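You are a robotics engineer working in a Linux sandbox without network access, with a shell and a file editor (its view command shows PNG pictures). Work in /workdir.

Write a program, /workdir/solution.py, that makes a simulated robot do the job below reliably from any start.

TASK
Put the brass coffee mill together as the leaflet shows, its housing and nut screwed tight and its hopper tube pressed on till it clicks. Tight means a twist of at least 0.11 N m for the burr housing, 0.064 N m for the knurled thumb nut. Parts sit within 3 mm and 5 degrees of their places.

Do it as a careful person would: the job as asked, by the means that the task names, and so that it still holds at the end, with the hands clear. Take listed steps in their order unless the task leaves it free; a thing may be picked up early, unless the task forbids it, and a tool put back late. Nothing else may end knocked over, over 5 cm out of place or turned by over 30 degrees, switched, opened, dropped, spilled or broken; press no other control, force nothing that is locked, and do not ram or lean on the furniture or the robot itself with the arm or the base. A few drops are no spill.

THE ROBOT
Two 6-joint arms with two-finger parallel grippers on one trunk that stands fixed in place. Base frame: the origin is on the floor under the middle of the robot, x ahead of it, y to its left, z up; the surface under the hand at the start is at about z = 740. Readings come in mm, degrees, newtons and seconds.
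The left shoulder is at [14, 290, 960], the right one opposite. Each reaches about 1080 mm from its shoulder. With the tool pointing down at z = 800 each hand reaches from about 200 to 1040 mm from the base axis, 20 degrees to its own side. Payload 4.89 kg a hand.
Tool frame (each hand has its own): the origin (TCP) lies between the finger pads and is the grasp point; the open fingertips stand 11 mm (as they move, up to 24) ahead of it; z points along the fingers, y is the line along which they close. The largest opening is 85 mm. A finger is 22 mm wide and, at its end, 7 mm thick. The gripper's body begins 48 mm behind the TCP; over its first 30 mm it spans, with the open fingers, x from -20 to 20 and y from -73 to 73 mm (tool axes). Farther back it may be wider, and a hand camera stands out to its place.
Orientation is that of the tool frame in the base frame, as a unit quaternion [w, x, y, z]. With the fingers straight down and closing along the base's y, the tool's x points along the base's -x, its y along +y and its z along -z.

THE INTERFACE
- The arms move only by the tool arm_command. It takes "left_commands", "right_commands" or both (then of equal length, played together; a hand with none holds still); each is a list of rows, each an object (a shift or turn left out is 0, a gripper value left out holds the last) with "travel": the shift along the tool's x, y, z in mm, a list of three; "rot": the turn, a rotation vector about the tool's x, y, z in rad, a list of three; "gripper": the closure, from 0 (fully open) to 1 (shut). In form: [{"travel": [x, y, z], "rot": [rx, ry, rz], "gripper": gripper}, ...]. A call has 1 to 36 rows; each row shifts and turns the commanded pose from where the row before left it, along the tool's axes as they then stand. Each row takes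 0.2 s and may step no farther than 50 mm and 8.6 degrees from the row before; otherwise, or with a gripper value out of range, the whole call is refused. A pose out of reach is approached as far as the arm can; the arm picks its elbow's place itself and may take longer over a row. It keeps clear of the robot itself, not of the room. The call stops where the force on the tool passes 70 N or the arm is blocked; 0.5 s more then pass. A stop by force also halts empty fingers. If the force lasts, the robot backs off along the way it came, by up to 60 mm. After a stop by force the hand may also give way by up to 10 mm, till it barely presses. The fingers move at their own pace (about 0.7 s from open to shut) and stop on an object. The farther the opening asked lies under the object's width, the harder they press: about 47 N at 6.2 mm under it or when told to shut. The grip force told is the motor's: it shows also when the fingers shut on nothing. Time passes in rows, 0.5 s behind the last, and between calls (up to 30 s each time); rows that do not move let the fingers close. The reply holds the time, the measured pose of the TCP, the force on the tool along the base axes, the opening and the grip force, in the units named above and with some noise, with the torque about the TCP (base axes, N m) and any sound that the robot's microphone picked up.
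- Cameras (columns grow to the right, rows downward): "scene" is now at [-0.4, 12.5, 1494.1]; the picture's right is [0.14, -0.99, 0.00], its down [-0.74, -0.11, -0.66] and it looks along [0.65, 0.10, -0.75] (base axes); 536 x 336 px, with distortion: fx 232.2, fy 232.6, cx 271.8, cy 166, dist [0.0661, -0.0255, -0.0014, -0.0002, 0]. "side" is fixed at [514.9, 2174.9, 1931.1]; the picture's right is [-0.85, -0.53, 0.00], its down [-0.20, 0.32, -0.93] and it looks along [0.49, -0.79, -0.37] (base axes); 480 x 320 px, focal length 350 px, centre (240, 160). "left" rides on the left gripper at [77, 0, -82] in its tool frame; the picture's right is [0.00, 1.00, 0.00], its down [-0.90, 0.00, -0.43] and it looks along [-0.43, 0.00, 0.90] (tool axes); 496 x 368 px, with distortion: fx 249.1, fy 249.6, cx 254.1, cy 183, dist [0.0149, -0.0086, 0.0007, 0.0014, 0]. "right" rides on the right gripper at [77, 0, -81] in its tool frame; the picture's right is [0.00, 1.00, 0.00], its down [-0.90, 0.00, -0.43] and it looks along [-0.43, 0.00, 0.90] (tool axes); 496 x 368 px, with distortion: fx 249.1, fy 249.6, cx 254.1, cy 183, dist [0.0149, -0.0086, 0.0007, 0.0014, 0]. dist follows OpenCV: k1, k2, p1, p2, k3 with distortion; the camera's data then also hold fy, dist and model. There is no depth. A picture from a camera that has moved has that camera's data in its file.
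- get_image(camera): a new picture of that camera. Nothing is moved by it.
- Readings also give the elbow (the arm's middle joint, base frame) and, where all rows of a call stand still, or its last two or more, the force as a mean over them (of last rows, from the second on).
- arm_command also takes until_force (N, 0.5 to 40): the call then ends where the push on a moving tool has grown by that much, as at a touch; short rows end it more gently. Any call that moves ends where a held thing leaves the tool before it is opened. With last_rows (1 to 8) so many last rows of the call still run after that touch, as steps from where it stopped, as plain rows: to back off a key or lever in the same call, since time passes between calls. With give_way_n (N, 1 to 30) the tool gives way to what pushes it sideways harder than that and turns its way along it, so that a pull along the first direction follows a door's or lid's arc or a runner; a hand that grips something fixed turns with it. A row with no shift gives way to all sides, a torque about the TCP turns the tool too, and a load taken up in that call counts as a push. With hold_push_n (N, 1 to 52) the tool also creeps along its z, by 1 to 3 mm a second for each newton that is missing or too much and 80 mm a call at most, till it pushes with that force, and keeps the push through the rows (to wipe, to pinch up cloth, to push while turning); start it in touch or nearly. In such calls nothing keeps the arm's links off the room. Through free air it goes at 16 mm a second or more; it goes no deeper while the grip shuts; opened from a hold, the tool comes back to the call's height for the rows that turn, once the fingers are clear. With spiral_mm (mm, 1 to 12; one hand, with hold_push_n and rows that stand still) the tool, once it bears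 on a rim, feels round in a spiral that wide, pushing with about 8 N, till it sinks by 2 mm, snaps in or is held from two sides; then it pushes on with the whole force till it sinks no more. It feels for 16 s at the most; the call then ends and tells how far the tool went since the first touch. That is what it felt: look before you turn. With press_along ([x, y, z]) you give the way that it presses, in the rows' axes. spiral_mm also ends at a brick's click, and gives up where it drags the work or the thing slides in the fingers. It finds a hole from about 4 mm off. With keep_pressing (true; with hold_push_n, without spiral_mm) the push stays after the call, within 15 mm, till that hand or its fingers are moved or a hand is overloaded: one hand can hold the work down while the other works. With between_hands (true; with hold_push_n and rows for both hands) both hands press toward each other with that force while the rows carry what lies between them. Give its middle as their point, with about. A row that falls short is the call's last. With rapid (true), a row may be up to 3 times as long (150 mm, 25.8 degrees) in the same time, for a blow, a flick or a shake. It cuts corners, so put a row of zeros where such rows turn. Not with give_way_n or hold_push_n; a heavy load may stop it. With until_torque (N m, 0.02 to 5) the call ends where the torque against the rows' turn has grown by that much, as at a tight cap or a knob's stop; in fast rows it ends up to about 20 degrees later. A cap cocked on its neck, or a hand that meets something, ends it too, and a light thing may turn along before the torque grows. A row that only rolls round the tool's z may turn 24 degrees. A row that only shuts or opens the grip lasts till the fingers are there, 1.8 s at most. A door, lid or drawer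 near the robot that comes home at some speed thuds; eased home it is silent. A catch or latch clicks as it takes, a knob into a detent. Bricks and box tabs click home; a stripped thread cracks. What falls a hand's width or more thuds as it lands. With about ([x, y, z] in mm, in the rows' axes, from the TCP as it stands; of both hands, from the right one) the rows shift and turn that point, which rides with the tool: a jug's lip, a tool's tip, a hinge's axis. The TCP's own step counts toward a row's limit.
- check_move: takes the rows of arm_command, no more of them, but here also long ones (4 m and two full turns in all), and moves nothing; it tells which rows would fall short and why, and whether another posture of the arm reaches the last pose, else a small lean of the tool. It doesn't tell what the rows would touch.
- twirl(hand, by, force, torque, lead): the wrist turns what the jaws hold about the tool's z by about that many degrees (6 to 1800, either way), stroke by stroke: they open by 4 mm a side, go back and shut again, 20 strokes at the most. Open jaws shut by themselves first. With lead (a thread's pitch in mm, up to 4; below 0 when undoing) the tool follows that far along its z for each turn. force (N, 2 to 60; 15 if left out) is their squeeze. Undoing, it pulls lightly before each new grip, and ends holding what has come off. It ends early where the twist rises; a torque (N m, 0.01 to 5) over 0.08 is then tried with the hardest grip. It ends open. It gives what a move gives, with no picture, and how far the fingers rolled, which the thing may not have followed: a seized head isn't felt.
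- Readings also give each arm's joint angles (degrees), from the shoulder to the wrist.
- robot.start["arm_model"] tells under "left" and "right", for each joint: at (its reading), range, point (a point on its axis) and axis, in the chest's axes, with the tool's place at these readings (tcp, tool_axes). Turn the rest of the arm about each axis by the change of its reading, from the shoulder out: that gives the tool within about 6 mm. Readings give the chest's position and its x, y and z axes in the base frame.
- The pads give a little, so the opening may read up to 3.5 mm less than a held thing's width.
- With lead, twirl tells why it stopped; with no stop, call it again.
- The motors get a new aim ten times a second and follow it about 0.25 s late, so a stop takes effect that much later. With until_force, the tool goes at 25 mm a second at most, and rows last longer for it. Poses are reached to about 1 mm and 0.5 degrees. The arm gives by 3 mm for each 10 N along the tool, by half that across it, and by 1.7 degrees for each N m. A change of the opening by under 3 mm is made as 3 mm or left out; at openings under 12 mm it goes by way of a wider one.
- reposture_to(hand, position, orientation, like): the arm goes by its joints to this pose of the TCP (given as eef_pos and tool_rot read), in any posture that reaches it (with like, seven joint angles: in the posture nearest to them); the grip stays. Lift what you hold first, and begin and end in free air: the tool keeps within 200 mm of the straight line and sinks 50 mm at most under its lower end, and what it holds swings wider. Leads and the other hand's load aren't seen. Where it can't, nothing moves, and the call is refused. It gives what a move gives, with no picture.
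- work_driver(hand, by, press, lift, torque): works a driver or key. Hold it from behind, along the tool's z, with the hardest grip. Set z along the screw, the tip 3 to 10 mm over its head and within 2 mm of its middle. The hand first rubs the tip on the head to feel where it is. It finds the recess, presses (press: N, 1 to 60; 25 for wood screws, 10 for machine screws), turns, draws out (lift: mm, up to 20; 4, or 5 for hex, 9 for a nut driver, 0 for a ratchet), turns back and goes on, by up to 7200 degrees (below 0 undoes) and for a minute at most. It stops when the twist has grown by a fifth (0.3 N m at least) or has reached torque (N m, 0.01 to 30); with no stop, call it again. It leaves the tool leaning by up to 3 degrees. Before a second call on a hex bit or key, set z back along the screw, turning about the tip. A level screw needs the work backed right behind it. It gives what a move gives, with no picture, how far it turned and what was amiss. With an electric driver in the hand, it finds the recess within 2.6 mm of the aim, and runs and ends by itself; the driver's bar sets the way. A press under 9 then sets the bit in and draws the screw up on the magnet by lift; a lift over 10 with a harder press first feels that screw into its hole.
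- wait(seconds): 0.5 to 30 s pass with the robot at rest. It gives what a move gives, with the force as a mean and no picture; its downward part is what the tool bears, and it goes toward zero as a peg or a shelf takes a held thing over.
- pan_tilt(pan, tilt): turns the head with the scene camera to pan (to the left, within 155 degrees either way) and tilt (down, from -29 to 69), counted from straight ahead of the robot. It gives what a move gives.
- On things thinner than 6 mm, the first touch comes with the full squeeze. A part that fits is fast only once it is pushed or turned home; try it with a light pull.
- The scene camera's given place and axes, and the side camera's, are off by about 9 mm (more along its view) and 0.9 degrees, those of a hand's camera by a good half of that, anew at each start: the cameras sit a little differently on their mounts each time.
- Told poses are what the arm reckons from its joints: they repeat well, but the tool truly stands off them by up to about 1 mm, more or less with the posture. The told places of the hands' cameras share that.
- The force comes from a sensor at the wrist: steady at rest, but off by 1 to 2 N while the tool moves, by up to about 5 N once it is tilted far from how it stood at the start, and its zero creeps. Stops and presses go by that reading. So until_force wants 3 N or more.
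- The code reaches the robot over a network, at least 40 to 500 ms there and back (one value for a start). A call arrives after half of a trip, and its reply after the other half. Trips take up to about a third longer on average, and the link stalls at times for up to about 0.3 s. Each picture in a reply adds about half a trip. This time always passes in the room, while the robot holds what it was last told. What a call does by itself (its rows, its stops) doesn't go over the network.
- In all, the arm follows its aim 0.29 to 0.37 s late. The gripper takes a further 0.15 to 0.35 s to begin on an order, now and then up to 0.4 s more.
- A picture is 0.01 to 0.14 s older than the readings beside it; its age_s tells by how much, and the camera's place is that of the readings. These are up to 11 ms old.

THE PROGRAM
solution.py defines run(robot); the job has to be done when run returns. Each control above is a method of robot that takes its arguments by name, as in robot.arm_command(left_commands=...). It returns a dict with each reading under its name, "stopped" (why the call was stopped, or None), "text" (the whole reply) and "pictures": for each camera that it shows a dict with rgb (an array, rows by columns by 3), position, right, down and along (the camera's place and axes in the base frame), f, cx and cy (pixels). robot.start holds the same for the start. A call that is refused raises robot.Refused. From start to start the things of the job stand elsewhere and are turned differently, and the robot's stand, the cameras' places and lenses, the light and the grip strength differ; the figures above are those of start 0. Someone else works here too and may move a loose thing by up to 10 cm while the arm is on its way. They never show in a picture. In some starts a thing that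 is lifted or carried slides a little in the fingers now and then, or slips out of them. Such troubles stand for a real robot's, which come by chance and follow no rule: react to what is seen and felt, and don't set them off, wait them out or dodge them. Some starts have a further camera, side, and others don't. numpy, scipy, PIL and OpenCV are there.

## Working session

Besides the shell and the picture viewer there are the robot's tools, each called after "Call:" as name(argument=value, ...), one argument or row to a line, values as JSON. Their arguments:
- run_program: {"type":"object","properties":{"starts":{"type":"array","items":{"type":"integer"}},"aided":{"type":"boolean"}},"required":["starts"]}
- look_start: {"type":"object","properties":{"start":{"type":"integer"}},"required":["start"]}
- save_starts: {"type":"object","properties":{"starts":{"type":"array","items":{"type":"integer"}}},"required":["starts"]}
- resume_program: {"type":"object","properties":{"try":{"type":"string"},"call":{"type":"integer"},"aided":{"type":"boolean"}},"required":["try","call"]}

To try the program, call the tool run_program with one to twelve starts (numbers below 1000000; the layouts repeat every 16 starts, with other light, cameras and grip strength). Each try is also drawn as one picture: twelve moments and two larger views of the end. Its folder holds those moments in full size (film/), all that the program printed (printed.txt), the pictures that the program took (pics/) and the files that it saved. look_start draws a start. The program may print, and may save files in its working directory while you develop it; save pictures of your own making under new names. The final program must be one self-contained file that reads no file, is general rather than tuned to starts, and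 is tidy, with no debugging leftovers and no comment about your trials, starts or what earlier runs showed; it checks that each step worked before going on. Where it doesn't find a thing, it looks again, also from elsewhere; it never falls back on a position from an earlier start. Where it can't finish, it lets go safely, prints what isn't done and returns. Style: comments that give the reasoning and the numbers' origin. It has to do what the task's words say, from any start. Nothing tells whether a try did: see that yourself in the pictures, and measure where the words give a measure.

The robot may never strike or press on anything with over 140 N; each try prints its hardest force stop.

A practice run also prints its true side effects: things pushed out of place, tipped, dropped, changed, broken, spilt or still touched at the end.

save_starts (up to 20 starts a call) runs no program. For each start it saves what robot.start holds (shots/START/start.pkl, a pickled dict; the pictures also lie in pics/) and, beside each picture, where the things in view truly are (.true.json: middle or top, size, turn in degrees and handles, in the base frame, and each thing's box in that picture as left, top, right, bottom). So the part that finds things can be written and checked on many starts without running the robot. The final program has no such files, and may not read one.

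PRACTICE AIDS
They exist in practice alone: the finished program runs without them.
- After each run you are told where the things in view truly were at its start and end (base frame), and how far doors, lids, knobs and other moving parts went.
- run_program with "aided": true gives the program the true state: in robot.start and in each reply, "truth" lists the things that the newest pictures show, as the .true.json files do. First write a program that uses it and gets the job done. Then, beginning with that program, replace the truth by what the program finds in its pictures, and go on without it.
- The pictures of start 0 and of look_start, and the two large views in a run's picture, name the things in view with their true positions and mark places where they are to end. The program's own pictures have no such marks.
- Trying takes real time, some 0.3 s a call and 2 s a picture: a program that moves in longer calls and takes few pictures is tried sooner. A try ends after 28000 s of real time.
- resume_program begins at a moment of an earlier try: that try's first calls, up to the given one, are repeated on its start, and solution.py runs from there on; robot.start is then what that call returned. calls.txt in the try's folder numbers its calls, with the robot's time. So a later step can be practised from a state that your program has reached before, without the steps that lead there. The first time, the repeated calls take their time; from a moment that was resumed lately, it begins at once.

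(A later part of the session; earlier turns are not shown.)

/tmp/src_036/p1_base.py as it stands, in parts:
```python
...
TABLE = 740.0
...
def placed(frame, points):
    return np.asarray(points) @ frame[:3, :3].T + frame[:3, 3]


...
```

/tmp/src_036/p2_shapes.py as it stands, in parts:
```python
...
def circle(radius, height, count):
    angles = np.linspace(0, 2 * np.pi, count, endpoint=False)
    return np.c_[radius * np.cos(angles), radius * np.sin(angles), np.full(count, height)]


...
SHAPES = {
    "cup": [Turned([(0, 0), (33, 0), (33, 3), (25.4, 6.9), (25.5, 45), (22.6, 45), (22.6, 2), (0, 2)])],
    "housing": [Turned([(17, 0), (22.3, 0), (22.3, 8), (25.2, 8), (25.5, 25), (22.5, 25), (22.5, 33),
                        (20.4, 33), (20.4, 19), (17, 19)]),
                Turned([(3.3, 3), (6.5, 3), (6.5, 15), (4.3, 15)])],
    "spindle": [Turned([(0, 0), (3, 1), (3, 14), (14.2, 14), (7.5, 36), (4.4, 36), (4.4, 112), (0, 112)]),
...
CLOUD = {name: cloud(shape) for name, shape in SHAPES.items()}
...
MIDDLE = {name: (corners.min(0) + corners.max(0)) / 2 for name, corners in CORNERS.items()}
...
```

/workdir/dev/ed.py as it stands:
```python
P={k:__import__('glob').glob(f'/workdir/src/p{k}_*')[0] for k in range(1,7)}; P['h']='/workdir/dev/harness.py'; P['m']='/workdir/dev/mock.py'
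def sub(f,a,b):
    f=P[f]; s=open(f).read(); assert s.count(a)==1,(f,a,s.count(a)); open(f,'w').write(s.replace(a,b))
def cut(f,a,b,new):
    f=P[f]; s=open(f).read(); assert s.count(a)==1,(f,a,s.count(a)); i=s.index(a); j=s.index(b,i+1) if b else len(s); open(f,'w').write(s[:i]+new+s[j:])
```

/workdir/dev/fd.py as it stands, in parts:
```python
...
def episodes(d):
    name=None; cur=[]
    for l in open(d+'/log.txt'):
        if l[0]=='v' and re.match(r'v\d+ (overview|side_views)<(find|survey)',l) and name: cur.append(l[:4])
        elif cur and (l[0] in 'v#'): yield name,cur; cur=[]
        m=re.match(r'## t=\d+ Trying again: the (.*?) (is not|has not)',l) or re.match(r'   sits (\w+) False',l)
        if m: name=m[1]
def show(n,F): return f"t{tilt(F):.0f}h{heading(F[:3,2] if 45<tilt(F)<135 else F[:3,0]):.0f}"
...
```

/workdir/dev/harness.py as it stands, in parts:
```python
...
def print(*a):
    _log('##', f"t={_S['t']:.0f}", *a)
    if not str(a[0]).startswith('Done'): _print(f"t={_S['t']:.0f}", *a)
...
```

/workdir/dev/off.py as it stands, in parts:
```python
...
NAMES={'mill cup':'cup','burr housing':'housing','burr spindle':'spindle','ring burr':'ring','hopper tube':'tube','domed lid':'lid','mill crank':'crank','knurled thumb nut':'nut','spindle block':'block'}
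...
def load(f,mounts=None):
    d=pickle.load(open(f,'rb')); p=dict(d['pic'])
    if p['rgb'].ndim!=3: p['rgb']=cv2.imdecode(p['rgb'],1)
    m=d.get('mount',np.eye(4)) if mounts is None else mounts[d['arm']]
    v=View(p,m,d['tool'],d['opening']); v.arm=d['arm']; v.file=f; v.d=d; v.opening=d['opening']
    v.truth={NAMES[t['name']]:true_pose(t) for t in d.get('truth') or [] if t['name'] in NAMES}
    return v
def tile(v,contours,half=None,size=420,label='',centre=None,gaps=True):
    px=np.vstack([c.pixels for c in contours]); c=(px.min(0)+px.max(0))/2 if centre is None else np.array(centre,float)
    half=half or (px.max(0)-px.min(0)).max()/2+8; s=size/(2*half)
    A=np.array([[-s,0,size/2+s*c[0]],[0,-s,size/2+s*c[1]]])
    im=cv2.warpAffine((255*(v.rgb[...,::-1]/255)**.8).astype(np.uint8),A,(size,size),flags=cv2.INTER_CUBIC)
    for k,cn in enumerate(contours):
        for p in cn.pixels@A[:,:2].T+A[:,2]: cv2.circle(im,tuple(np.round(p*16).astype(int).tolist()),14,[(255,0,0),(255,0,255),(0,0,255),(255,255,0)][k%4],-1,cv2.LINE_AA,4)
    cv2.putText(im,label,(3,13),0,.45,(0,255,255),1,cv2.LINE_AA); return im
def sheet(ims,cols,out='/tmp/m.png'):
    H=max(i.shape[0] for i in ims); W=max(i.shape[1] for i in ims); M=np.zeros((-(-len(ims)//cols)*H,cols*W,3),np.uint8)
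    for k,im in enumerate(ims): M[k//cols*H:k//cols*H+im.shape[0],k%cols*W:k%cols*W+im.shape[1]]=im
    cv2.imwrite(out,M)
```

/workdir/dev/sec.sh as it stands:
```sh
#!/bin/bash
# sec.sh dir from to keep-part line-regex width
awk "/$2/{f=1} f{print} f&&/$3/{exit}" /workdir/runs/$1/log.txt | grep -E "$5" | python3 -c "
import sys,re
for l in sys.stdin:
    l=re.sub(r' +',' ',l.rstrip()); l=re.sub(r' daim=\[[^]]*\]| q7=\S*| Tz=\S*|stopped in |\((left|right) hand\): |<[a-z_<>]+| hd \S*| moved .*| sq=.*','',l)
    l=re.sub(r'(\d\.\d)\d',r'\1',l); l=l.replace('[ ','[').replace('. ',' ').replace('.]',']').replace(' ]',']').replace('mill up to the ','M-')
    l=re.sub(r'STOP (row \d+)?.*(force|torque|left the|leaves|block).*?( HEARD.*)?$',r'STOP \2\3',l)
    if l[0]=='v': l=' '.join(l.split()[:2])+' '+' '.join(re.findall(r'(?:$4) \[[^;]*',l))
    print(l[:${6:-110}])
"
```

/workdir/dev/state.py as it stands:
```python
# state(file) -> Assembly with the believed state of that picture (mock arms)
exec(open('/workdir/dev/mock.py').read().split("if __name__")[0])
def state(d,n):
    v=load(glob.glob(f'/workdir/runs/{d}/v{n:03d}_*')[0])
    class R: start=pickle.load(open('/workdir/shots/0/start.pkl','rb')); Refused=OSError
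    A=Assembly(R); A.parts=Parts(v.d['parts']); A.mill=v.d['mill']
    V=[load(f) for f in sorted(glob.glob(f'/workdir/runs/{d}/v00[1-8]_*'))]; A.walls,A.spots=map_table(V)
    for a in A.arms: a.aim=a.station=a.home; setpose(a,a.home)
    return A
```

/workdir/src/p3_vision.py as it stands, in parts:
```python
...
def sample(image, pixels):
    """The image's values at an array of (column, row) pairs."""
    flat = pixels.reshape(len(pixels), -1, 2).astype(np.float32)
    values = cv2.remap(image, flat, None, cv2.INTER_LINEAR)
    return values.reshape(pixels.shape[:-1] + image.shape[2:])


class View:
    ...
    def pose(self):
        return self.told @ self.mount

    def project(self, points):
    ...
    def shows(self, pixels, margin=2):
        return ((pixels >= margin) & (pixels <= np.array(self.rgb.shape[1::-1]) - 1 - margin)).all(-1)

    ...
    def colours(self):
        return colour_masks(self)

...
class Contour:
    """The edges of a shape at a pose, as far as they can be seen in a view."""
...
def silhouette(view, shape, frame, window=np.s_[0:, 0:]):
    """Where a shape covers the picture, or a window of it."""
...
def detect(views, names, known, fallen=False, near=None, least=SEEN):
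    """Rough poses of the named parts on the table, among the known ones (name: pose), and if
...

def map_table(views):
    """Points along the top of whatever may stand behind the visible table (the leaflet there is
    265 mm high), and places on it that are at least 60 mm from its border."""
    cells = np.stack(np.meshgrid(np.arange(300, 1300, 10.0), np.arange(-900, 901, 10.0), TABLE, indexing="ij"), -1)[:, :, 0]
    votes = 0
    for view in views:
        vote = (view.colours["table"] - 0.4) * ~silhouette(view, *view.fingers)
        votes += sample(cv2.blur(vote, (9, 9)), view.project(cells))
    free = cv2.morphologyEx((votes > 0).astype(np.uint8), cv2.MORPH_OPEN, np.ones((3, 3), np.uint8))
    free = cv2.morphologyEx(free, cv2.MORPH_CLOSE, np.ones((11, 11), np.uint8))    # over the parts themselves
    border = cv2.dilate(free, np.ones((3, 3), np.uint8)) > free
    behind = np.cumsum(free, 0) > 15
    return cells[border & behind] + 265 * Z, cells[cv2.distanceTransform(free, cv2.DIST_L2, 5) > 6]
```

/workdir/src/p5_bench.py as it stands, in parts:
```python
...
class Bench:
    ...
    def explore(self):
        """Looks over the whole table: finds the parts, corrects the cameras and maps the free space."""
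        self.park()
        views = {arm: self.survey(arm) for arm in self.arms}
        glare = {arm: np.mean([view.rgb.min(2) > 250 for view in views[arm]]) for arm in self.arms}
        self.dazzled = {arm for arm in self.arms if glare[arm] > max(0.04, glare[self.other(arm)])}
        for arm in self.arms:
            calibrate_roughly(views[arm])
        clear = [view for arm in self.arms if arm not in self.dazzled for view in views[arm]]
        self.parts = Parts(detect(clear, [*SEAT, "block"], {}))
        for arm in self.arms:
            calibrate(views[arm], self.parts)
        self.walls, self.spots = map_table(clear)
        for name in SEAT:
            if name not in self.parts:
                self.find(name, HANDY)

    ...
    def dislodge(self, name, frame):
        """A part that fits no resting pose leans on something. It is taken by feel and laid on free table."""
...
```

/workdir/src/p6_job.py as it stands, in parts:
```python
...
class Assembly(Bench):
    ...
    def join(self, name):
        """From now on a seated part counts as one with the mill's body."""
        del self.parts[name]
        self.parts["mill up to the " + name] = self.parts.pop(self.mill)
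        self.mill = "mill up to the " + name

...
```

Call:
run_program(
  starts=[96,98,100,101,103,104,107,109],
  aided=true,
)

```text
start 96: the program ran to its end; ended at 871 s after 388 calls; force stops 0; side effects: gmill hopper on the floor; gmill hopper was dropped, not set down; picture: runs/036_start96/film.png
truly, at the start (base frame, mm): mill cup middle [889.0, -241.0, 762.0], turned 7.0 degrees; burr spindle middle [818.0, -107.0, 813.0], turned -99.0 degrees; ring burr middle [609.0, 146.0, 752.0], turned -84.0 degrees; domed lid middle [659.0, 333.0, 750.0], turned 157.0 degrees; mill crank middle [688.0, -244.0, 756.0], turned -55.0 degrees; burr housing middle [836.0, 11.0, 756.0], turned -113.0 degrees; hopper tube middle [602.0, 75.0, 765.0], turned -7.0 degrees; knurled thumb nut middle [565.0, -159.0, 746.0], turned -163.0 degrees
truly, at the end (base frame, mm): mill cup middle [889.0, -241.0, 762.0], turned 7.0 degrees; burr spindle middle [792.0, -265.0, 749.0], turned -4.0 degrees; ring burr middle [609.0, 146.0, 752.0], turned -84.0 degrees; domed lid middle [590.0, -230.0, 750.0], turned -147.0 degrees; mill crank middle [700.0, 30.0, 756.0], turned -90.0 degrees; burr housing middle [720.0, -100.0, 756.0], turned -83.0 degrees; hopper tube middle [252.0, 294.0, 26.0], turned -77.0 degrees; knurled thumb nut middle [620.0, -39.0, 746.0], turned -55.0 degrees
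t=870 spindle/hole FAIL 163; crank/block ok 73; housing/block ok 51; lid/part ok 71; crank/high ok 96; nut/high ok 103; tube/high FAIL 65
t=870 end cpu 73 calls 387

start 98: the program ran to its end; ended at 1192 s after 578 calls; force stops 0; side effects: gmill hopper was dropped, not set down; gmill lid was dropped, not set down; picture: runs/036_start98/film.png
truly, at the start (base frame, mm): mill cup middle [852.0, -196.0, 762.0], turned -36.0 degrees; burr spindle middle [684.0, -5.0, 813.0], turned -101.0 degrees; ring burr middle [588.0, 124.0, 752.0], turned 45.0 degrees; domed lid middle [613.0, 450.0, 750.0], turned -66.0 degrees; mill crank middle [810.0, -89.0, 756.0], turned -20.0 degrees; burr housing middle [715.0, 203.0, 756.0], turned 108.0 degrees; hopper tube middle [848.0, 181.0, 765.0], turned -15.0 degrees; knurled thumb nut middle [721.0, 67.0, 746.0], turned -47.0 degrees; spindle block middle [684.0, -5.0, 749.0], turned -101.0 degrees
truly, at the end (base frame, mm): mill cup middle [852.0, -196.0, 762.0], turned -36.0 degrees; burr spindle middle [720.0, -86.0, 749.0], turned -111.0 degrees; ring burr middle [609.0, 69.0, 752.0], turned -60.0 degrees; domed lid middle [549.0, -50.0, 750.0], turned -116.0 degrees; mill crank middle [660.0, -121.0, 756.0], turned 150.0 degrees; burr housing middle [715.0, 203.0, 756.0], turned 108.0 degrees; hopper tube middle [690.0, -210.0, 777.0], turned 35.0 degrees; knurled thumb nut middle [721.0, 67.0, 746.0], turned -47.0 degrees; spindle block middle [688.0, -17.0, 749.0], turned -101.0 degrees
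t=1191 spindle/hole FAIL 184; crank/block ok 115; ring/block ok 84; ring/part ok 98; crank/high ok 142; lid/high ok 43; tube/high ok 70
t=1191 end cpu 138 calls 577

start 100: the program ran to its end; ended at 1151 s after 555 calls; force stops 0; side effects: none; picture: runs/036_start100/film.png
truly, at the start (base frame, mm): mill cup middle [816.0, 189.0, 762.0], turned -2.0 degrees; burr spindle middle [817.0, -201.0, 813.0], turned -126.0 degrees; ring burr middle [610.0, -179.0, 752.0], turned 165.0 degrees; domed lid middle [631.0, -68.0, 750.0], turned -17.0 degrees; mill crank middle [565.0, -391.0, 756.0], turned -112.0 degrees; burr housing middle [710.0, 23.0, 756.0], turned -76.0 degrees; hopper tube middle [512.0, -10.0, 765.0], turned 88.0 degrees; knurled thumb nut middle [707.0, -238.0, 746.0], turned -138.0 degrees; spindle block middle [817.0, -200.0, 749.0], turned -126.0 degrees
truly, at the end (base frame, mm): mill cup middle [816.0, 189.0, 762.0], turned -2.0 degrees; burr spindle middle [879.0, -338.0, 749.0], turned -152.0 degrees; ring burr middle [620.0, 20.0, 752.0], turned 180.0 degrees; domed lid middle [705.0, -310.0, 750.0], turned 36.0 degrees; mill crank middle [660.0, -90.0, 756.0], turned 90.0 degrees; burr housing middle [710.0, 23.0, 756.0], turned -76.0 degrees; hopper tube middle [840.0, 90.0, 777.0], turned -168.0 degrees; knurled thumb nut middle [770.0, -80.0, 746.0], turned -126.0 degrees; leaflet middle [1033.0, -22.0, 873.0], turned -85.0 degrees; spindle block middle [817.0, -201.0, 749.0], turned -126.0 degrees
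t=1150 spindle/hole FAIL 204; crank/block FAIL 164; ring/block ok 88; lid/part ok 46; crank/high ok 99; nut/high ok 57; tube/high ok 80
t=1150 end cpu 130 calls 554

start 101: the program ran to its end; ended at 1301 s after 649 calls; force stops 0; side effects: none; picture: runs/036_start101/film.png
truly, at the start (base frame, mm): mill cup middle [625.0, -144.0, 762.0], turned -110.0 degrees; burr spindle middle [669.0, 46.0, 813.0], turned -59.0 degrees; ring burr middle [816.0, 193.0, 752.0], turned -101.0 degrees; domed lid middle [589.0, 231.0, 750.0], turned -165.0 degrees; mill crank middle [800.0, 261.0, 756.0], turned -23.0 degrees; burr housing middle [727.0, 165.0, 756.0], turned 114.0 degrees; hopper tube middle [764.0, 345.0, 765.0], turned -15.0 degrees; knurled thumb nut middle [533.0, 43.0, 746.0], turned 12.0 degrees; spindle block middle [668.0, 46.0, 749.0], turned -59.0 degrees
truly, at the end (base frame, mm): mill cup middle [624.0, -144.0, 762.0], turned -110.0 degrees; burr spindle middle [673.0, 157.0, 749.0], turned 156.0 degrees; ring burr middle [730.0, -51.0, 752.0], turned -52.0 degrees; domed lid middle [650.0, -300.0, 750.0], turned 59.0 degrees; mill crank middle [590.0, -51.0, 756.0], turned 74.0 degrees; burr housing middle [727.0, 165.0, 756.0], turned 114.0 degrees; hopper tube middle [770.0, 71.0, 777.0], turned -60.0 degrees; knurled thumb nut middle [533.0, 43.0, 746.0], turned 12.0 degrees; spindle block middle [663.0, 36.0, 749.0], turned -54.0 degrees; leaflet middle [1003.0, 160.0, 873.0], turned -87.0 degrees
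t=1301 spindle/hole FAIL 118; crank/block FAIL 140; lid/block FAIL 227; lid/part ok 44; crank/high ok 63; ring/high ok 43; tube/high ok 60
t=1301 end cpu 146 calls 648

start 103: the program ran to its end; ended at 1291 s after 638 calls; force stops 0; side effects: gmill lid was dropped, not set down; gmill hopper was dropped, not set down; picture: runs/036_start103/film.png
truly, at the start (base frame, mm): mill cup middle [810.0, 150.0, 762.0], turned -42.0 degrees; burr spindle middle [664.0, -55.0, 813.0], turned -80.0 degrees; ring burr middle [707.0, -240.0, 752.0], turned -149.0 degrees; domed lid middle [582.0, 126.0, 750.0], turned 85.0 degrees; mill crank middle [507.0, -76.0, 756.0], turned 161.0 degrees; burr housing middle [586.0, 277.0, 756.0], turned 80.0 degrees; hopper tube middle [682.0, 130.0, 765.0], turned 50.0 degrees; knurled thumb nut middle [743.0, -33.0, 746.0], turned 19.0 degrees; spindle block middle [664.0, -55.0, 749.0], turned -80.0 degrees
truly, at the end (base frame, mm): mill cup middle [811.0, 150.0, 762.0], turned -42.0 degrees; ring burr middle [770.0, -101.0, 752.0], turned 92.0 degrees; domed lid middle [630.0, 41.0, 750.0], turned 37.0 degrees; mill crank middle [750.0, 71.0, 756.0], turned -150.0 degrees; burr housing middle [586.0, 277.0, 756.0], turned 80.0 degrees; hopper tube middle [560.0, -20.0, 777.0], turned 153.0 degrees; spindle block middle [665.0, -55.0, 749.0], turned -80.0 degrees
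t=1290 spindle/hole FAIL 270; crank/block ok 42; lid/block FAIL 230; ring/part ok 96; crank/high ok 70; lid/high ok 91; tube/high ok 74
t=1290 end cpu 138 calls 637

start 104: the program ran to its end; ended at 1040 s after 467 calls; force stops 0; side effects: none; picture: runs/036_start104/film.png
truly, at the start (base frame, mm): mill cup middle [627.0, 138.0, 762.0], turned -147.0 degrees; burr spindle middle [659.0, -31.0, 813.0], turned -117.0 degrees; ring burr middle [528.0, -56.0, 752.0], turned 120.0 degrees; domed lid middle [750.0, 133.0, 750.0], turned 141.0 degrees; mill crank middle [732.0, -210.0, 756.0], turned -124.0 degrees; burr housing middle [704.0, 406.0, 756.0], turned 176.0 degrees; hopper tube middle [601.0, 359.0, 765.0], turned -160.0 degrees; knurled thumb nut middle [821.0, 202.0, 746.0], turned 157.0 degrees; spindle block middle [659.0, -31.0, 749.0], turned -117.0 degrees
truly, at the end (base frame, mm): mill cup middle [632.0, 141.0, 762.0], turned -154.0 degrees; burr spindle middle [674.0, 102.0, 749.0], turned -43.0 degrees; ring burr middle [527.0, -54.0, 752.0], turned 120.0 degrees; domed lid middle [753.0, 137.0, 750.0], turned 140.0 degrees; mill crank middle [690.0, 139.0, 750.0], turned -43.0 degrees; burr housing middle [561.0, -129.0, 756.0], turned 79.0 degrees; hopper tube middle [501.0, 110.0, 777.0], turned 7.0 degrees; knurled thumb nut middle [739.0, 40.0, 746.0], turned 174.0 degrees; spindle block middle [659.0, -32.0, 749.0], turned -117.0 degrees
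t=1039 spindle/hole FAIL 174; crank/block ok 104; housing/block ok 147; housing/part ok 135; crank/high FAIL 81; nut/high ok 74; tube/high ok 68
t=1039 end cpu 110 calls 466

start 107: the program ran to its end; ended at 1957 s after 860 calls; force stops 0; side effects: gmill hopper on the floor; gmill burr was dropped, not set down; gmill hopper was dropped, not set down; picture: runs/036_start107/film.png
truly, at the start (base frame, mm): mill cup middle [722.0, 293.0, 762.0], turned -77.0 degrees; burr spindle middle [855.0, -143.0, 813.0], turned -61.0 degrees; ring burr middle [790.0, -52.0, 752.0], turned 23.0 degrees; domed lid middle [886.0, 54.0, 750.0], turned -118.0 degrees; mill crank middle [639.0, -152.0, 756.0], turned -52.0 degrees; burr housing middle [832.0, 169.0, 756.0], turned 73.0 degrees; hopper tube middle [683.0, -20.0, 765.0], turned 114.0 degrees; knurled thumb nut middle [788.0, 30.0, 746.0], turned -150.0 degrees; spindle block middle [855.0, -143.0, 749.0], turned -61.0 degrees
truly, at the end (base frame, mm): mill cup middle [722.0, 293.0, 762.0], turned -77.0 degrees; burr spindle middle [699.0, -295.0, 749.0], turned 101.0 degrees; ring burr middle [620.0, -90.0, 752.0], turned 135.0 degrees; domed lid middle [662.0, 51.0, 751.0], turned 78.0 degrees; mill crank middle [236.0, 53.0, 53.0], turned -109.0 degrees; burr housing middle [832.0, 169.0, 756.0], turned 73.0 degrees; hopper tube middle [843.0, -162.0, 26.0], turned -140.0 degrees; knurled thumb nut middle [788.0, 30.0, 746.0], turned -150.0 degrees
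t=1956 spindle/hole FAIL 123; crank/block ok 157; lid/block ok 265; lid/part FAIL 260; crank/high FAIL 772; ring/high ok 96; tube/high FAIL 58
t=1956 end cpu 240 calls 859

start 109: the program ran to its end; ended at 892 s after 486 calls; force stops 0; side effects: none; picture: runs/036_start109/film.png
truly, at the start (base frame, mm): mill cup middle [797.0, 163.0, 762.0], turned 80.0 degrees; burr spindle middle [810.0, -191.0, 813.0], turned -73.0 degrees; ring burr middle [599.0, -56.0, 752.0], turned -105.0 degrees; domed lid middle [572.0, 148.0, 750.0], turned 108.0 degrees; mill crank middle [538.0, -406.0, 756.0], turned -103.0 degrees; burr housing middle [761.0, -34.0, 756.0], turned -42.0 degrees; hopper tube middle [611.0, 34.0, 765.0], turned -131.0 degrees; knurled thumb nut middle [838.0, -267.0, 746.0], turned 172.0 degrees; spindle block middle [810.0, -191.0, 749.0], turned -73.0 degrees
truly, at the end (base frame, mm): mill cup middle [797.0, 163.0, 762.0], turned 80.0 degrees; burr spindle middle [706.0, -89.0, 749.0], turned -48.0 degrees; ring burr middle [710.0, -122.0, 752.0], turned 126.0 degrees; domed lid middle [575.0, 157.0, 750.0], turned 107.0 degrees; mill crank middle [572.0, -69.0, 756.0], turned 18.0 degrees; burr housing middle [534.0, 110.0, 756.0], turned 134.0 degrees; hopper tube middle [638.0, -68.0, 765.0], turned -19.0 degrees; knurled thumb nut middle [838.0, -267.0, 746.0], turned 172.0 degrees
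t=892 spindle/hole FAIL 100; crank/block ok 79; ring/block ok 90; housing/part FAIL 196; crank/high ok 55; lid:setup; tube:setup
t=892 end cpu 100 calls 485
```

```bash
cd /workdir && cat > dev/tro.sh <<'E'
for d in /workdir/runs/$1; do echo -n "${d##*start}: "; grep -hE "^##|^c.*jaws<dislodge" $d/log.txt | sed -E 's/^c.*jaws<dislodge.* w=([0-9]*).*/DISL\1/; s/## (t=[0-9]* )?//; s/Trying again: (the )?//; s/^[a-z]* is not in the fingers./F/; s/^[a-z]* is not where it was./W/; s/^[a-z]* is nowhere to be seen./N/; s/^[a-z]* has not been found yet./y/; s/^[a-z]* stands on its head./H/; s/result [a-z\/]* /=/; s/chaos /| /' | tr '\n' ' '; echo; done
E
chmod +x dev/tro.sh; dev/tro.sh '036*' | cut -c1-900
```

```text
100: | spindle hole F W F there is no table under the spindle. there is no table under the spindle. there is no table under the spindle. there is no table under the spindle. there is no table under the spindle. =FAIL 204 | crank block F F F F F =FAIL 164 | ring block F =ok 88 | lid part F =ok 46 F F y | crank high F =ok 99 F | nut high F =ok 57 | tube high F =ok 80 spindle/hole FAIL 204; crank/block FAIL 164; ring/block ok 88; lid/part ok 46; crank/high ok 99; nut/high ok 57; tube/high ok 80 end cpu 130 calls 554 
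101: | spindle hole F DISL8 W no hand can take the spindle where it lies. no hand can take the spindle where it lies. no hand can take the spindle where it lies. no hand can take the spindle where it lies. =FAIL 118 | crank block F fingers met something on their way to the crank. fingers met something on their way to the crank. fingers met something on their way to the crank. F =FAIL 140 W | lid block F W W W W =FAIL 227 W W W | lid part F =ok 44 fingers met something on their way to the crank. fingers met something on their way to the crank. | crank high F =ok 63 | ring high F =ok 43 | tube high F =ok 60 spindle/hole FAIL 118; crank/block FAIL 140; lid/block FAIL 227; lid/part ok 44; crank/high ok 63; ring/high ok 43; tube/high ok 60 end cpu 146 calls 648 
103: | spindle hole F DISL8 W F there is no table under the spindle. there is no table under the spindle. there is no table under the spindle. there is no table under the spindle. F =FAIL 270 | crank block F =ok 42 F | lid block F F W W W =FAIL 230 F | ring part F =ok 96 W | crank high F =ok 70 | lid high F =ok 91 W | tube high F =ok 74 spindle/hole FAIL 270; crank/block ok 42; lid/block FAIL 230; ring/part ok 96; crank/high ok 70; lid/high ok 91; tube/high ok 74 end cpu 138 calls 637 
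104: | spindle hole F W there is no table under the spindle. there is no table under the spindle. there is no table under the spindle. there is no table under the spindle. there is no table under the spindle. there is no table under the spindle. =FAIL 174 | crank block F y =ok 104 | housing block F H =ok 147 | housing part F DISL49 W =ok 135 | crank high F no hand can take the crank where it leans. =FAIL 81 | nut high F F =ok 74 | tube high F =ok 68 spindle/hole FAIL 174; crank/block ok 104; housing/block ok 147; housing/part ok 135; crank/high FAIL 81; nut/high ok 74; tube/high ok 68 end cpu 110 calls 466 
107: | spindle hole F there is no table under the spindle. there is no table under the spindle. there is no table under the spindle. there is no table under the spindle. there is no table under the spindle. there is no table under the spindle. there is no table under the spindle. =FAIL 123 | crank block F y DISL8 =ok 157 | lid block F W W W =ok 265 | lid part F W W W W =FAIL 260 | crank high F DISL28 W DISL28 W DISL0 F DISL0 F DISL0 F DISL0 F DISL0 F DISL37 =FAIL 772 | ring high F =ok 96 | tube high F N =FAIL 58 spindle/hole FAIL 123; crank/block ok 157; lid/block ok 265; lid/part FAIL 260; crank/high FAIL 772; ring/high ok 96; tube/high FAIL 58 end cpu 240 calls 859 
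109: | spindle hole F DISL8 F no hand can take the spindle where it lies. no hand can take the spindle where it lies. no hand can take the spindle where it lies. no hand can take the spindle where it lies. =FAIL 100 | crank block F F =ok 79 | ring block F =ok 90 | housing part F DISL0 F DISL0 F N =FAIL 196 | crank high F =ok 55 fingers met something on their way to the lid. fingers met something on their way to the lid. fingers met something on their way to the lid. fingers met something on their way to the lid. fingers met something on their way to the lid. fingers met something on their way to the lid. fingers met something on their way to the lid. fingers met something on their way to the lid. F fingers met something on their way to the tube. fingers met something on their way to the tube. fingers met something on their way to the tube. fingers met something on their way to the tube. 
96: | spindle hole F W there is no table under the spindle. there is no table under the spindle. there is no table under the spindle. there is no table under the spindle. there is no table under the spindle. there is no table under the spindle. =FAIL 163 | crank block F y =ok 73 | housing block F =ok 51 | lid part F =ok 71 | crank high F =ok 96 | nut high F H W =ok 103 | tube high F N =FAIL 65 spindle/hole FAIL 163; crank/block ok 73; housing/block ok 51; lid/part ok 71; crank/high ok 96; nut/high ok 103; tube/high FAIL 65 end cpu 73 calls 387 
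98: | spindle hole F W W there is no table under the spindle. there is no table under the spindle. there is no table under the spindle. there is no table under the spindle. there is no table under the spindle. =FAIL 184 | crank block F y =ok 115 | ring block F =ok 84 F | ring part F =ok 98 F | crank high F F F =ok 142 | lid high F =ok 43 F | tube high F =ok 70 spindle/hole FAIL 184; crank/block ok 115; ring/block ok 84; ring/part ok 98; crank/high ok 142; lid/high ok 43; tube/high ok 70 end cpu 138 calls 577 
```

```bash
cd /workdir && cat > dev/sc.py <<'E'
# sc.py run start:name:mode[:k[:kind]] : crop round the part's true place in the k-th picture (of that kind) after the drop
exec(open('/workdir/dev/off.py').read())
import re
ims=[]
for a in sys.argv[2:]:
    s,name,mode,k,kind=(a.split(':')+['0',''][len(a.split(':'))-3:])[:5]; d=f'/workdir/runs/{sys.argv[1]}_start{s}'
    T=open(d+'/log.txt').read().split(f'chaos {name} {mode}')[1].split('## result')[0]
    V=[load(glob.glob(f'{d}/{n}_*')[0]) for n in re.findall(r'\n(v\d+) ',T)]; t=None; W=[]
    for v in V:
        t=next((t for t in v.d['truth'] if NAMES.get(t['name'])==name),t)
        if t and kind in v.file.split('/')[-1] and v.shows(v.project(np.array(t['centre'])),30): W.append((v,t))
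    if not W: print('none',a); continue
    v,t=W[int(k)]; p=np.array(t['centre'])
    class E: pixels=np.array([[-99,-99.]])
    cs=[Contour(v,SHAPES[name],v.d['parts'][name])] if name in v.d['parts'] and 'reach' in v.file else [E]
    ims.append(tile(v,cs,65*250/norm(v.pose[:3,3]-p),240,f"{s} {v.file.split('/')[-1][:4]} z{p[2]:.0f} t{t['tilt']}",v.project(p)))
sheet(ims,5)
E
python3 dev/sc.py 036 100:crank:block:0:reach 101:crank:block:0:reach 101:lid:block:0:side 101:lid:block:0:reach 103:lid:block:-1:reach 107:lid:block:0:reach 107:lid:part:-1:reach 104:crank:high 107:crank:high:0 107:crank:high:12 109:housing:part 101:spindle:hole:-1 109:spindle:hole:-1 104:housing:part 98:crank:high:2:reach
```

```text
none 100:crank:block:0:reach
```

View /tmp/m.png

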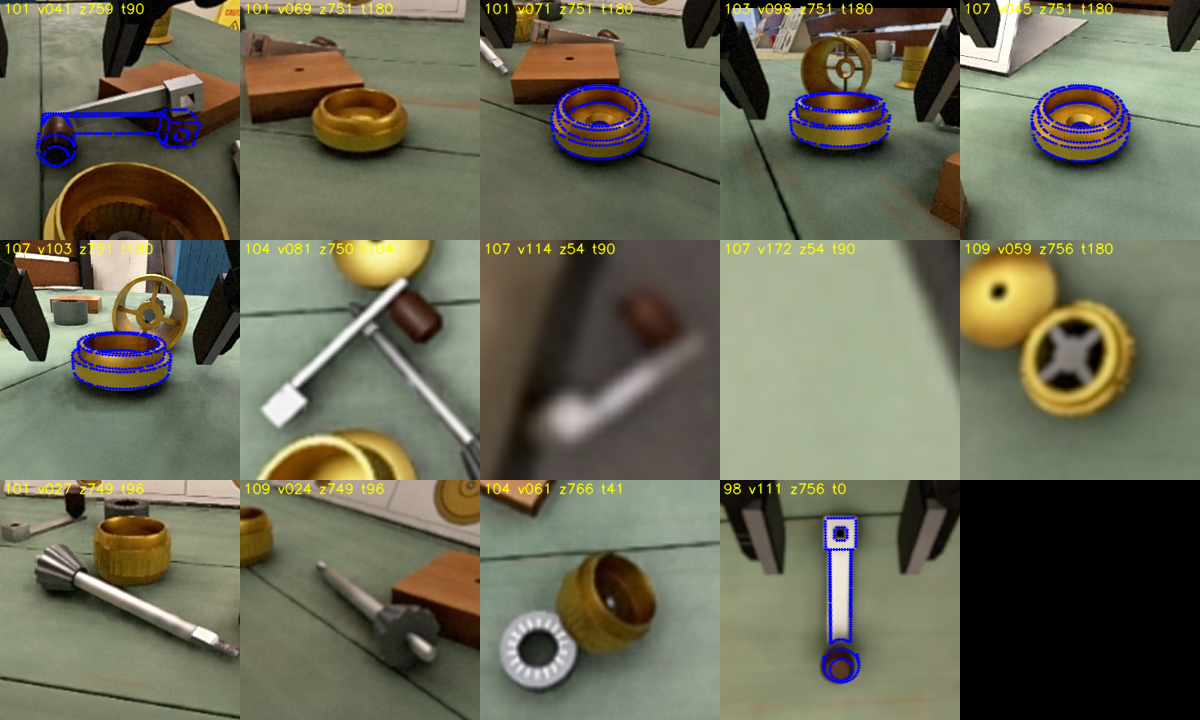

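```bash
cd /workdir && cat > /tmp/a.py <<'E'
exec(open('/workdir/dev/fd.py').read().split("if __name__")[0])
for d in sorted(glob.glob('/workdir/runs/036*'))[int(sys.argv[1])::2]:
    seen=set()
    for name,ns in episodes(d):
        V=[load(glob.glob(f'{d}/{n}_*')[0]) for n in ns]; O=[v for v in V if 'overview' in v.file]
        tt=[(t['tilt'],t['centre']) for v in V for t in v.d['truth'] or [] if NAMES.get(t['name'])==name]
        key=(name,str(np.round(np.array(tt[-1][1])/20)) if tt else '')
        odd=not tt or min(abs(tt[-1][0]-a) for a in(0,90,96,180))>3 or (name=='crank' and abs(tt[-1][1][2]-(756 if tt[-1][0]<45 else 749))>2)
        if key in seen or (len(O)<7 and not odd): continue
        seen.add(key); known={k:f for k,f in V[0].d['parts'].items() if k!=name}
        LOG.clear(); F=detect(V,[name],known,True,None,.15)
        print(f"{d.split('start')[-1]} {ns[0]} {len(O)}+{len(V)-len(O)} {name}",(f"t{tt[-1][0]} z{tt[-1][1][2]:.0f}" if tt else '?'),' '.join(f"{100*c:.0f}+{100*s:.0f}{show(n,G)}g{min(cdist(placed(G,CLOUD[n]),placed(f,CLOUD[k])).min() for k,f in known.items()):.0f}"+(f"e{norm((placed(G,MIDDLE[n])-tt[-1][1])[:2]):.0f}" if tt else '') for c,s,G,n in sorted(LOG,key=lambda x:-x[0]-x[1])[:3]),flush=True)
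E
python3 /tmp/a.py 0 > /tmp/o0 & python3 /tmp/a.py 1; wait; cat /tmp/o0;  dev/sec.sh 036_start100 "chaos crank block" "result" crank "jaws<take|^##|STOP" 100 | head -8; dev/sec.sh 036_start109 "chaos housing" "result" housing "dislodge|detect" 100 | head -5
```

```text
101 v011 10+2 spindle t105 z760 71+25t95h-44g2e24 48+33t95h-35g4e2
101 v033 6+2 crank t90 z759 62+41t90h88g2e2 54+19t90h-92g9e23
101 v049 2+2 crank t90 z759 63+68t90h-38g492e590 65+58t90h155g483e570 66+42t90h50g1e3
101 v060 2+2 lid ? 96+61t180h-0g44 95+58t0h0g46 77+32t90h166g32
104 v061 10+0 housing t41 z766 94+27t180h0g3e4 94+26t0h0g3e3 93+23t90h-155g3e1
104 v081 10+0 crank t104 z750 47+36t0h7g474e681
109 v011 10+0 spindle t105 z760 69+49t95h54g1e20
109 v027 2+2 crank t164 z748 73+35t0h-55g20e2 61+41t90h-145g14e7 52+34t90h19g14e7
109 v042 10+2 ring t0 z752 56+51t0h0g2e11 56+42t180h-0g1e9 63+28t90h66g49e148
109 v059 10+0 housing t180 z756 57+29t180h0g17e167 57+28t0h-0g27e178 62+16t90h51g19e168
98 v035 6+4 spindle t105 z760 59+30t95h-55g1e38 60+28t95h-30g4e5 56+26t95h-15g5e13
98 v053 2+2 ring ? 90+68t180h0g4 90+60t0h0g3 87+37t90h-17g20
100 v060 2+2 ring ? 92+76t180h-0g18 92+60t0h-0g18 66+56t180h0g187
100 v075 2+2 lid t19 z757 63+51t0h-0g2e5 63+40t180h0g2e4 49+31t0h0g1e112
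103 v011 10+6 spindle t105 z760 54+41t95h31g364e471 67+26t95h-65g2e7 60+27t95h-61g3e14
103 v041 10+2 spindle t96 z749 78+49t95h120g65e1 75+41t95h120g83e25
103 v150 2+2 lid ? 97+59t180h0g23 96+53t0h0g21 73+23t90h169g40
107 v025 10+0 spindle t105 z760 65+37t95h-73g2e13
107 v077 2+2 lid ? 97+59t180h0g2 97+57t0h0g3 62+24t90h-172g21
107 v111 10+0 crank t90 z54 51+36t0h120g17e535
107 v149 10+0 crank t90 z54 51+39t0h-75g109e528
107 v159 10+0 crank t90 z54 49+37t0h-75g109e525
107 v226 10+0 tube t90 z26 
96 v091 10+0 tube t90 z26 
## chaos crank block
## t=292 Trying again: the crank is not in the fingers.
c142 t=324.9 r jaws n=1 p=[864.9 -303.9 769.9] yaw=-6.1 w=36.8 g=41.4 F=[-0.5 -1.6 0.1]
## t=325 Trying again: the crank is not in the fingers.
c160 t=358.9 r jaws n=1 p=[913.5 -371.3 769.6] yaw=15.7 w=0.0 g=33.0 F=[0.4 -0.6 -0.7]
## t=359 Trying again: the crank is not in the fingers.
c177 t=392.5 r jaws n=1 p=[914.9 -372 769.3] yaw=15.9 w=0.0 g=30.6 F=[0.5 -0.7 -0.5]
## t=392 Trying again: the crank is not in the fingers.
 detect housing [648.6 -20.0 773.0] tilt [0.0 0]
c237 t=468.0 l travel n=27 p=[648.2 -19.4 833.8] yaw=-225.2 w=85.2 g=0.1 F=[-0.3 -0.8 0.2]
c238 t=470.7 l dislodge n=18 p=[648.7 -19.6 800.9] yaw=-225.1 w=85.2 g=0.1 F=[-0.1 -1.3 0.5] STOP fo
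c239 t=471.6 l dislodge n=1 p=[648.3 -19.4 811.9] yaw=-225.1 w=85.2 g=0.1 F=[0 -0.1 -1]
c240 t=473.6 l jaws n=1 p=[648.3 -19 813.9] yaw=-225.1 w=0.0 g=35.5 F=[0.2 -0.1 0.8]
```

```bash
cd /workdir && cat > /tmp/e.py <<'E'
exec(open('/workdir/dev/ed.py').read())
cut(3,"def map_table(",None,'''def map_table(views, known):
    """Points along the top of whatever may stand behind the visible table (the leaflet there is
    265 mm high), and places on it that are 60 mm from its border and from things that are not known."""
    cells = np.stack(np.meshgrid(np.arange(300, 1300, 10.0), np.arange(-900, 901, 10.0), TABLE, indexing="ij"), -1)[:, :, 0]
    votes = 0
    for view in views:
        drawn = np.any([silhouette(view, SHAPES[name], frame) for name, frame in known.items()], axis=0)
        vote = ((view.colours["table"] | drawn) - 0.4) * ~silhouette(view, *view.fingers)
        votes += sample(cv2.blur(vote, (9, 9)), view.project(cells))
    bare = cv2.medianBlur(np.uint8(votes > 0), 5)
    table = cv2.morphologyEx(bare, cv2.MORPH_CLOSE, np.ones((11, 11), np.uint8))
    border = cv2.dilate(table, np.ones((3, 3), np.uint8)) > table
    behind = np.cumsum(table, 0) > 15
    return cells[border & behind] + 265 * Z, cells[cv2.distanceTransform(bare, cv2.DIST_L2, 5) > 6]
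''')
sub(5,"map_table(clear)","map_table(clear, self.parts)")
E
python3 /tmp/e.py; sed -i 's/map_table(V)/map_table(V,V and load(glob.glob(f"\/workdir\/runs\/{d}\/v009_*")[0]).d["parts"])/' dev/state.py; cat > dev/mp.py <<'E'
exec(open('/workdir/dev/off.py').read())
D={int(d.split('start')[1])%16:d for d in sorted(glob.glob('/workdir/runs/03[345]*'))}; ims=[]
for k in sorted(D):
    d=D[k]; V=[load(f) for f in sorted(glob.glob(d+'/v00[1-8]_*'))]; P=load(glob.glob(d+'/v009_*')[0]).d['parts']; W,S=map_table(V,P)
    g=np.stack(np.meshgrid(np.arange(1250,350,-5.),np.arange(800,-700,-5.),740,indexing='ij'),-1)[:,:,0]
    im=np.zeros(g.shape,np.uint8); best=np.full(g.shape[:2],1e9)
    for v in V:
        px=v.project(g); ok=v.shows(px)&(sample(np.float32(silhouette(v,*v.fingers)),px)<.5); dist=np.where(ok,norm(g-v.pose[:3,3],axis=-1),1e9); m=dist<best; best[m]=dist[m]; im[m]=sample(v.rgb,px)[m][:,::-1]
    for Q,c in (S,(255,0,0)),(W,(0,0,255)):
        for p in Q: cv2.circle(im,(int((800-p[1])/5),int((1250-p[0])/5)),0,c,-1)
    cv2.putText(im,str(k),(3,13),0,.5,(0,255,255),1); ims.append(im)
sheet(ims,4)
E
python3 dev/mp.py
```

```text
(no output)
```

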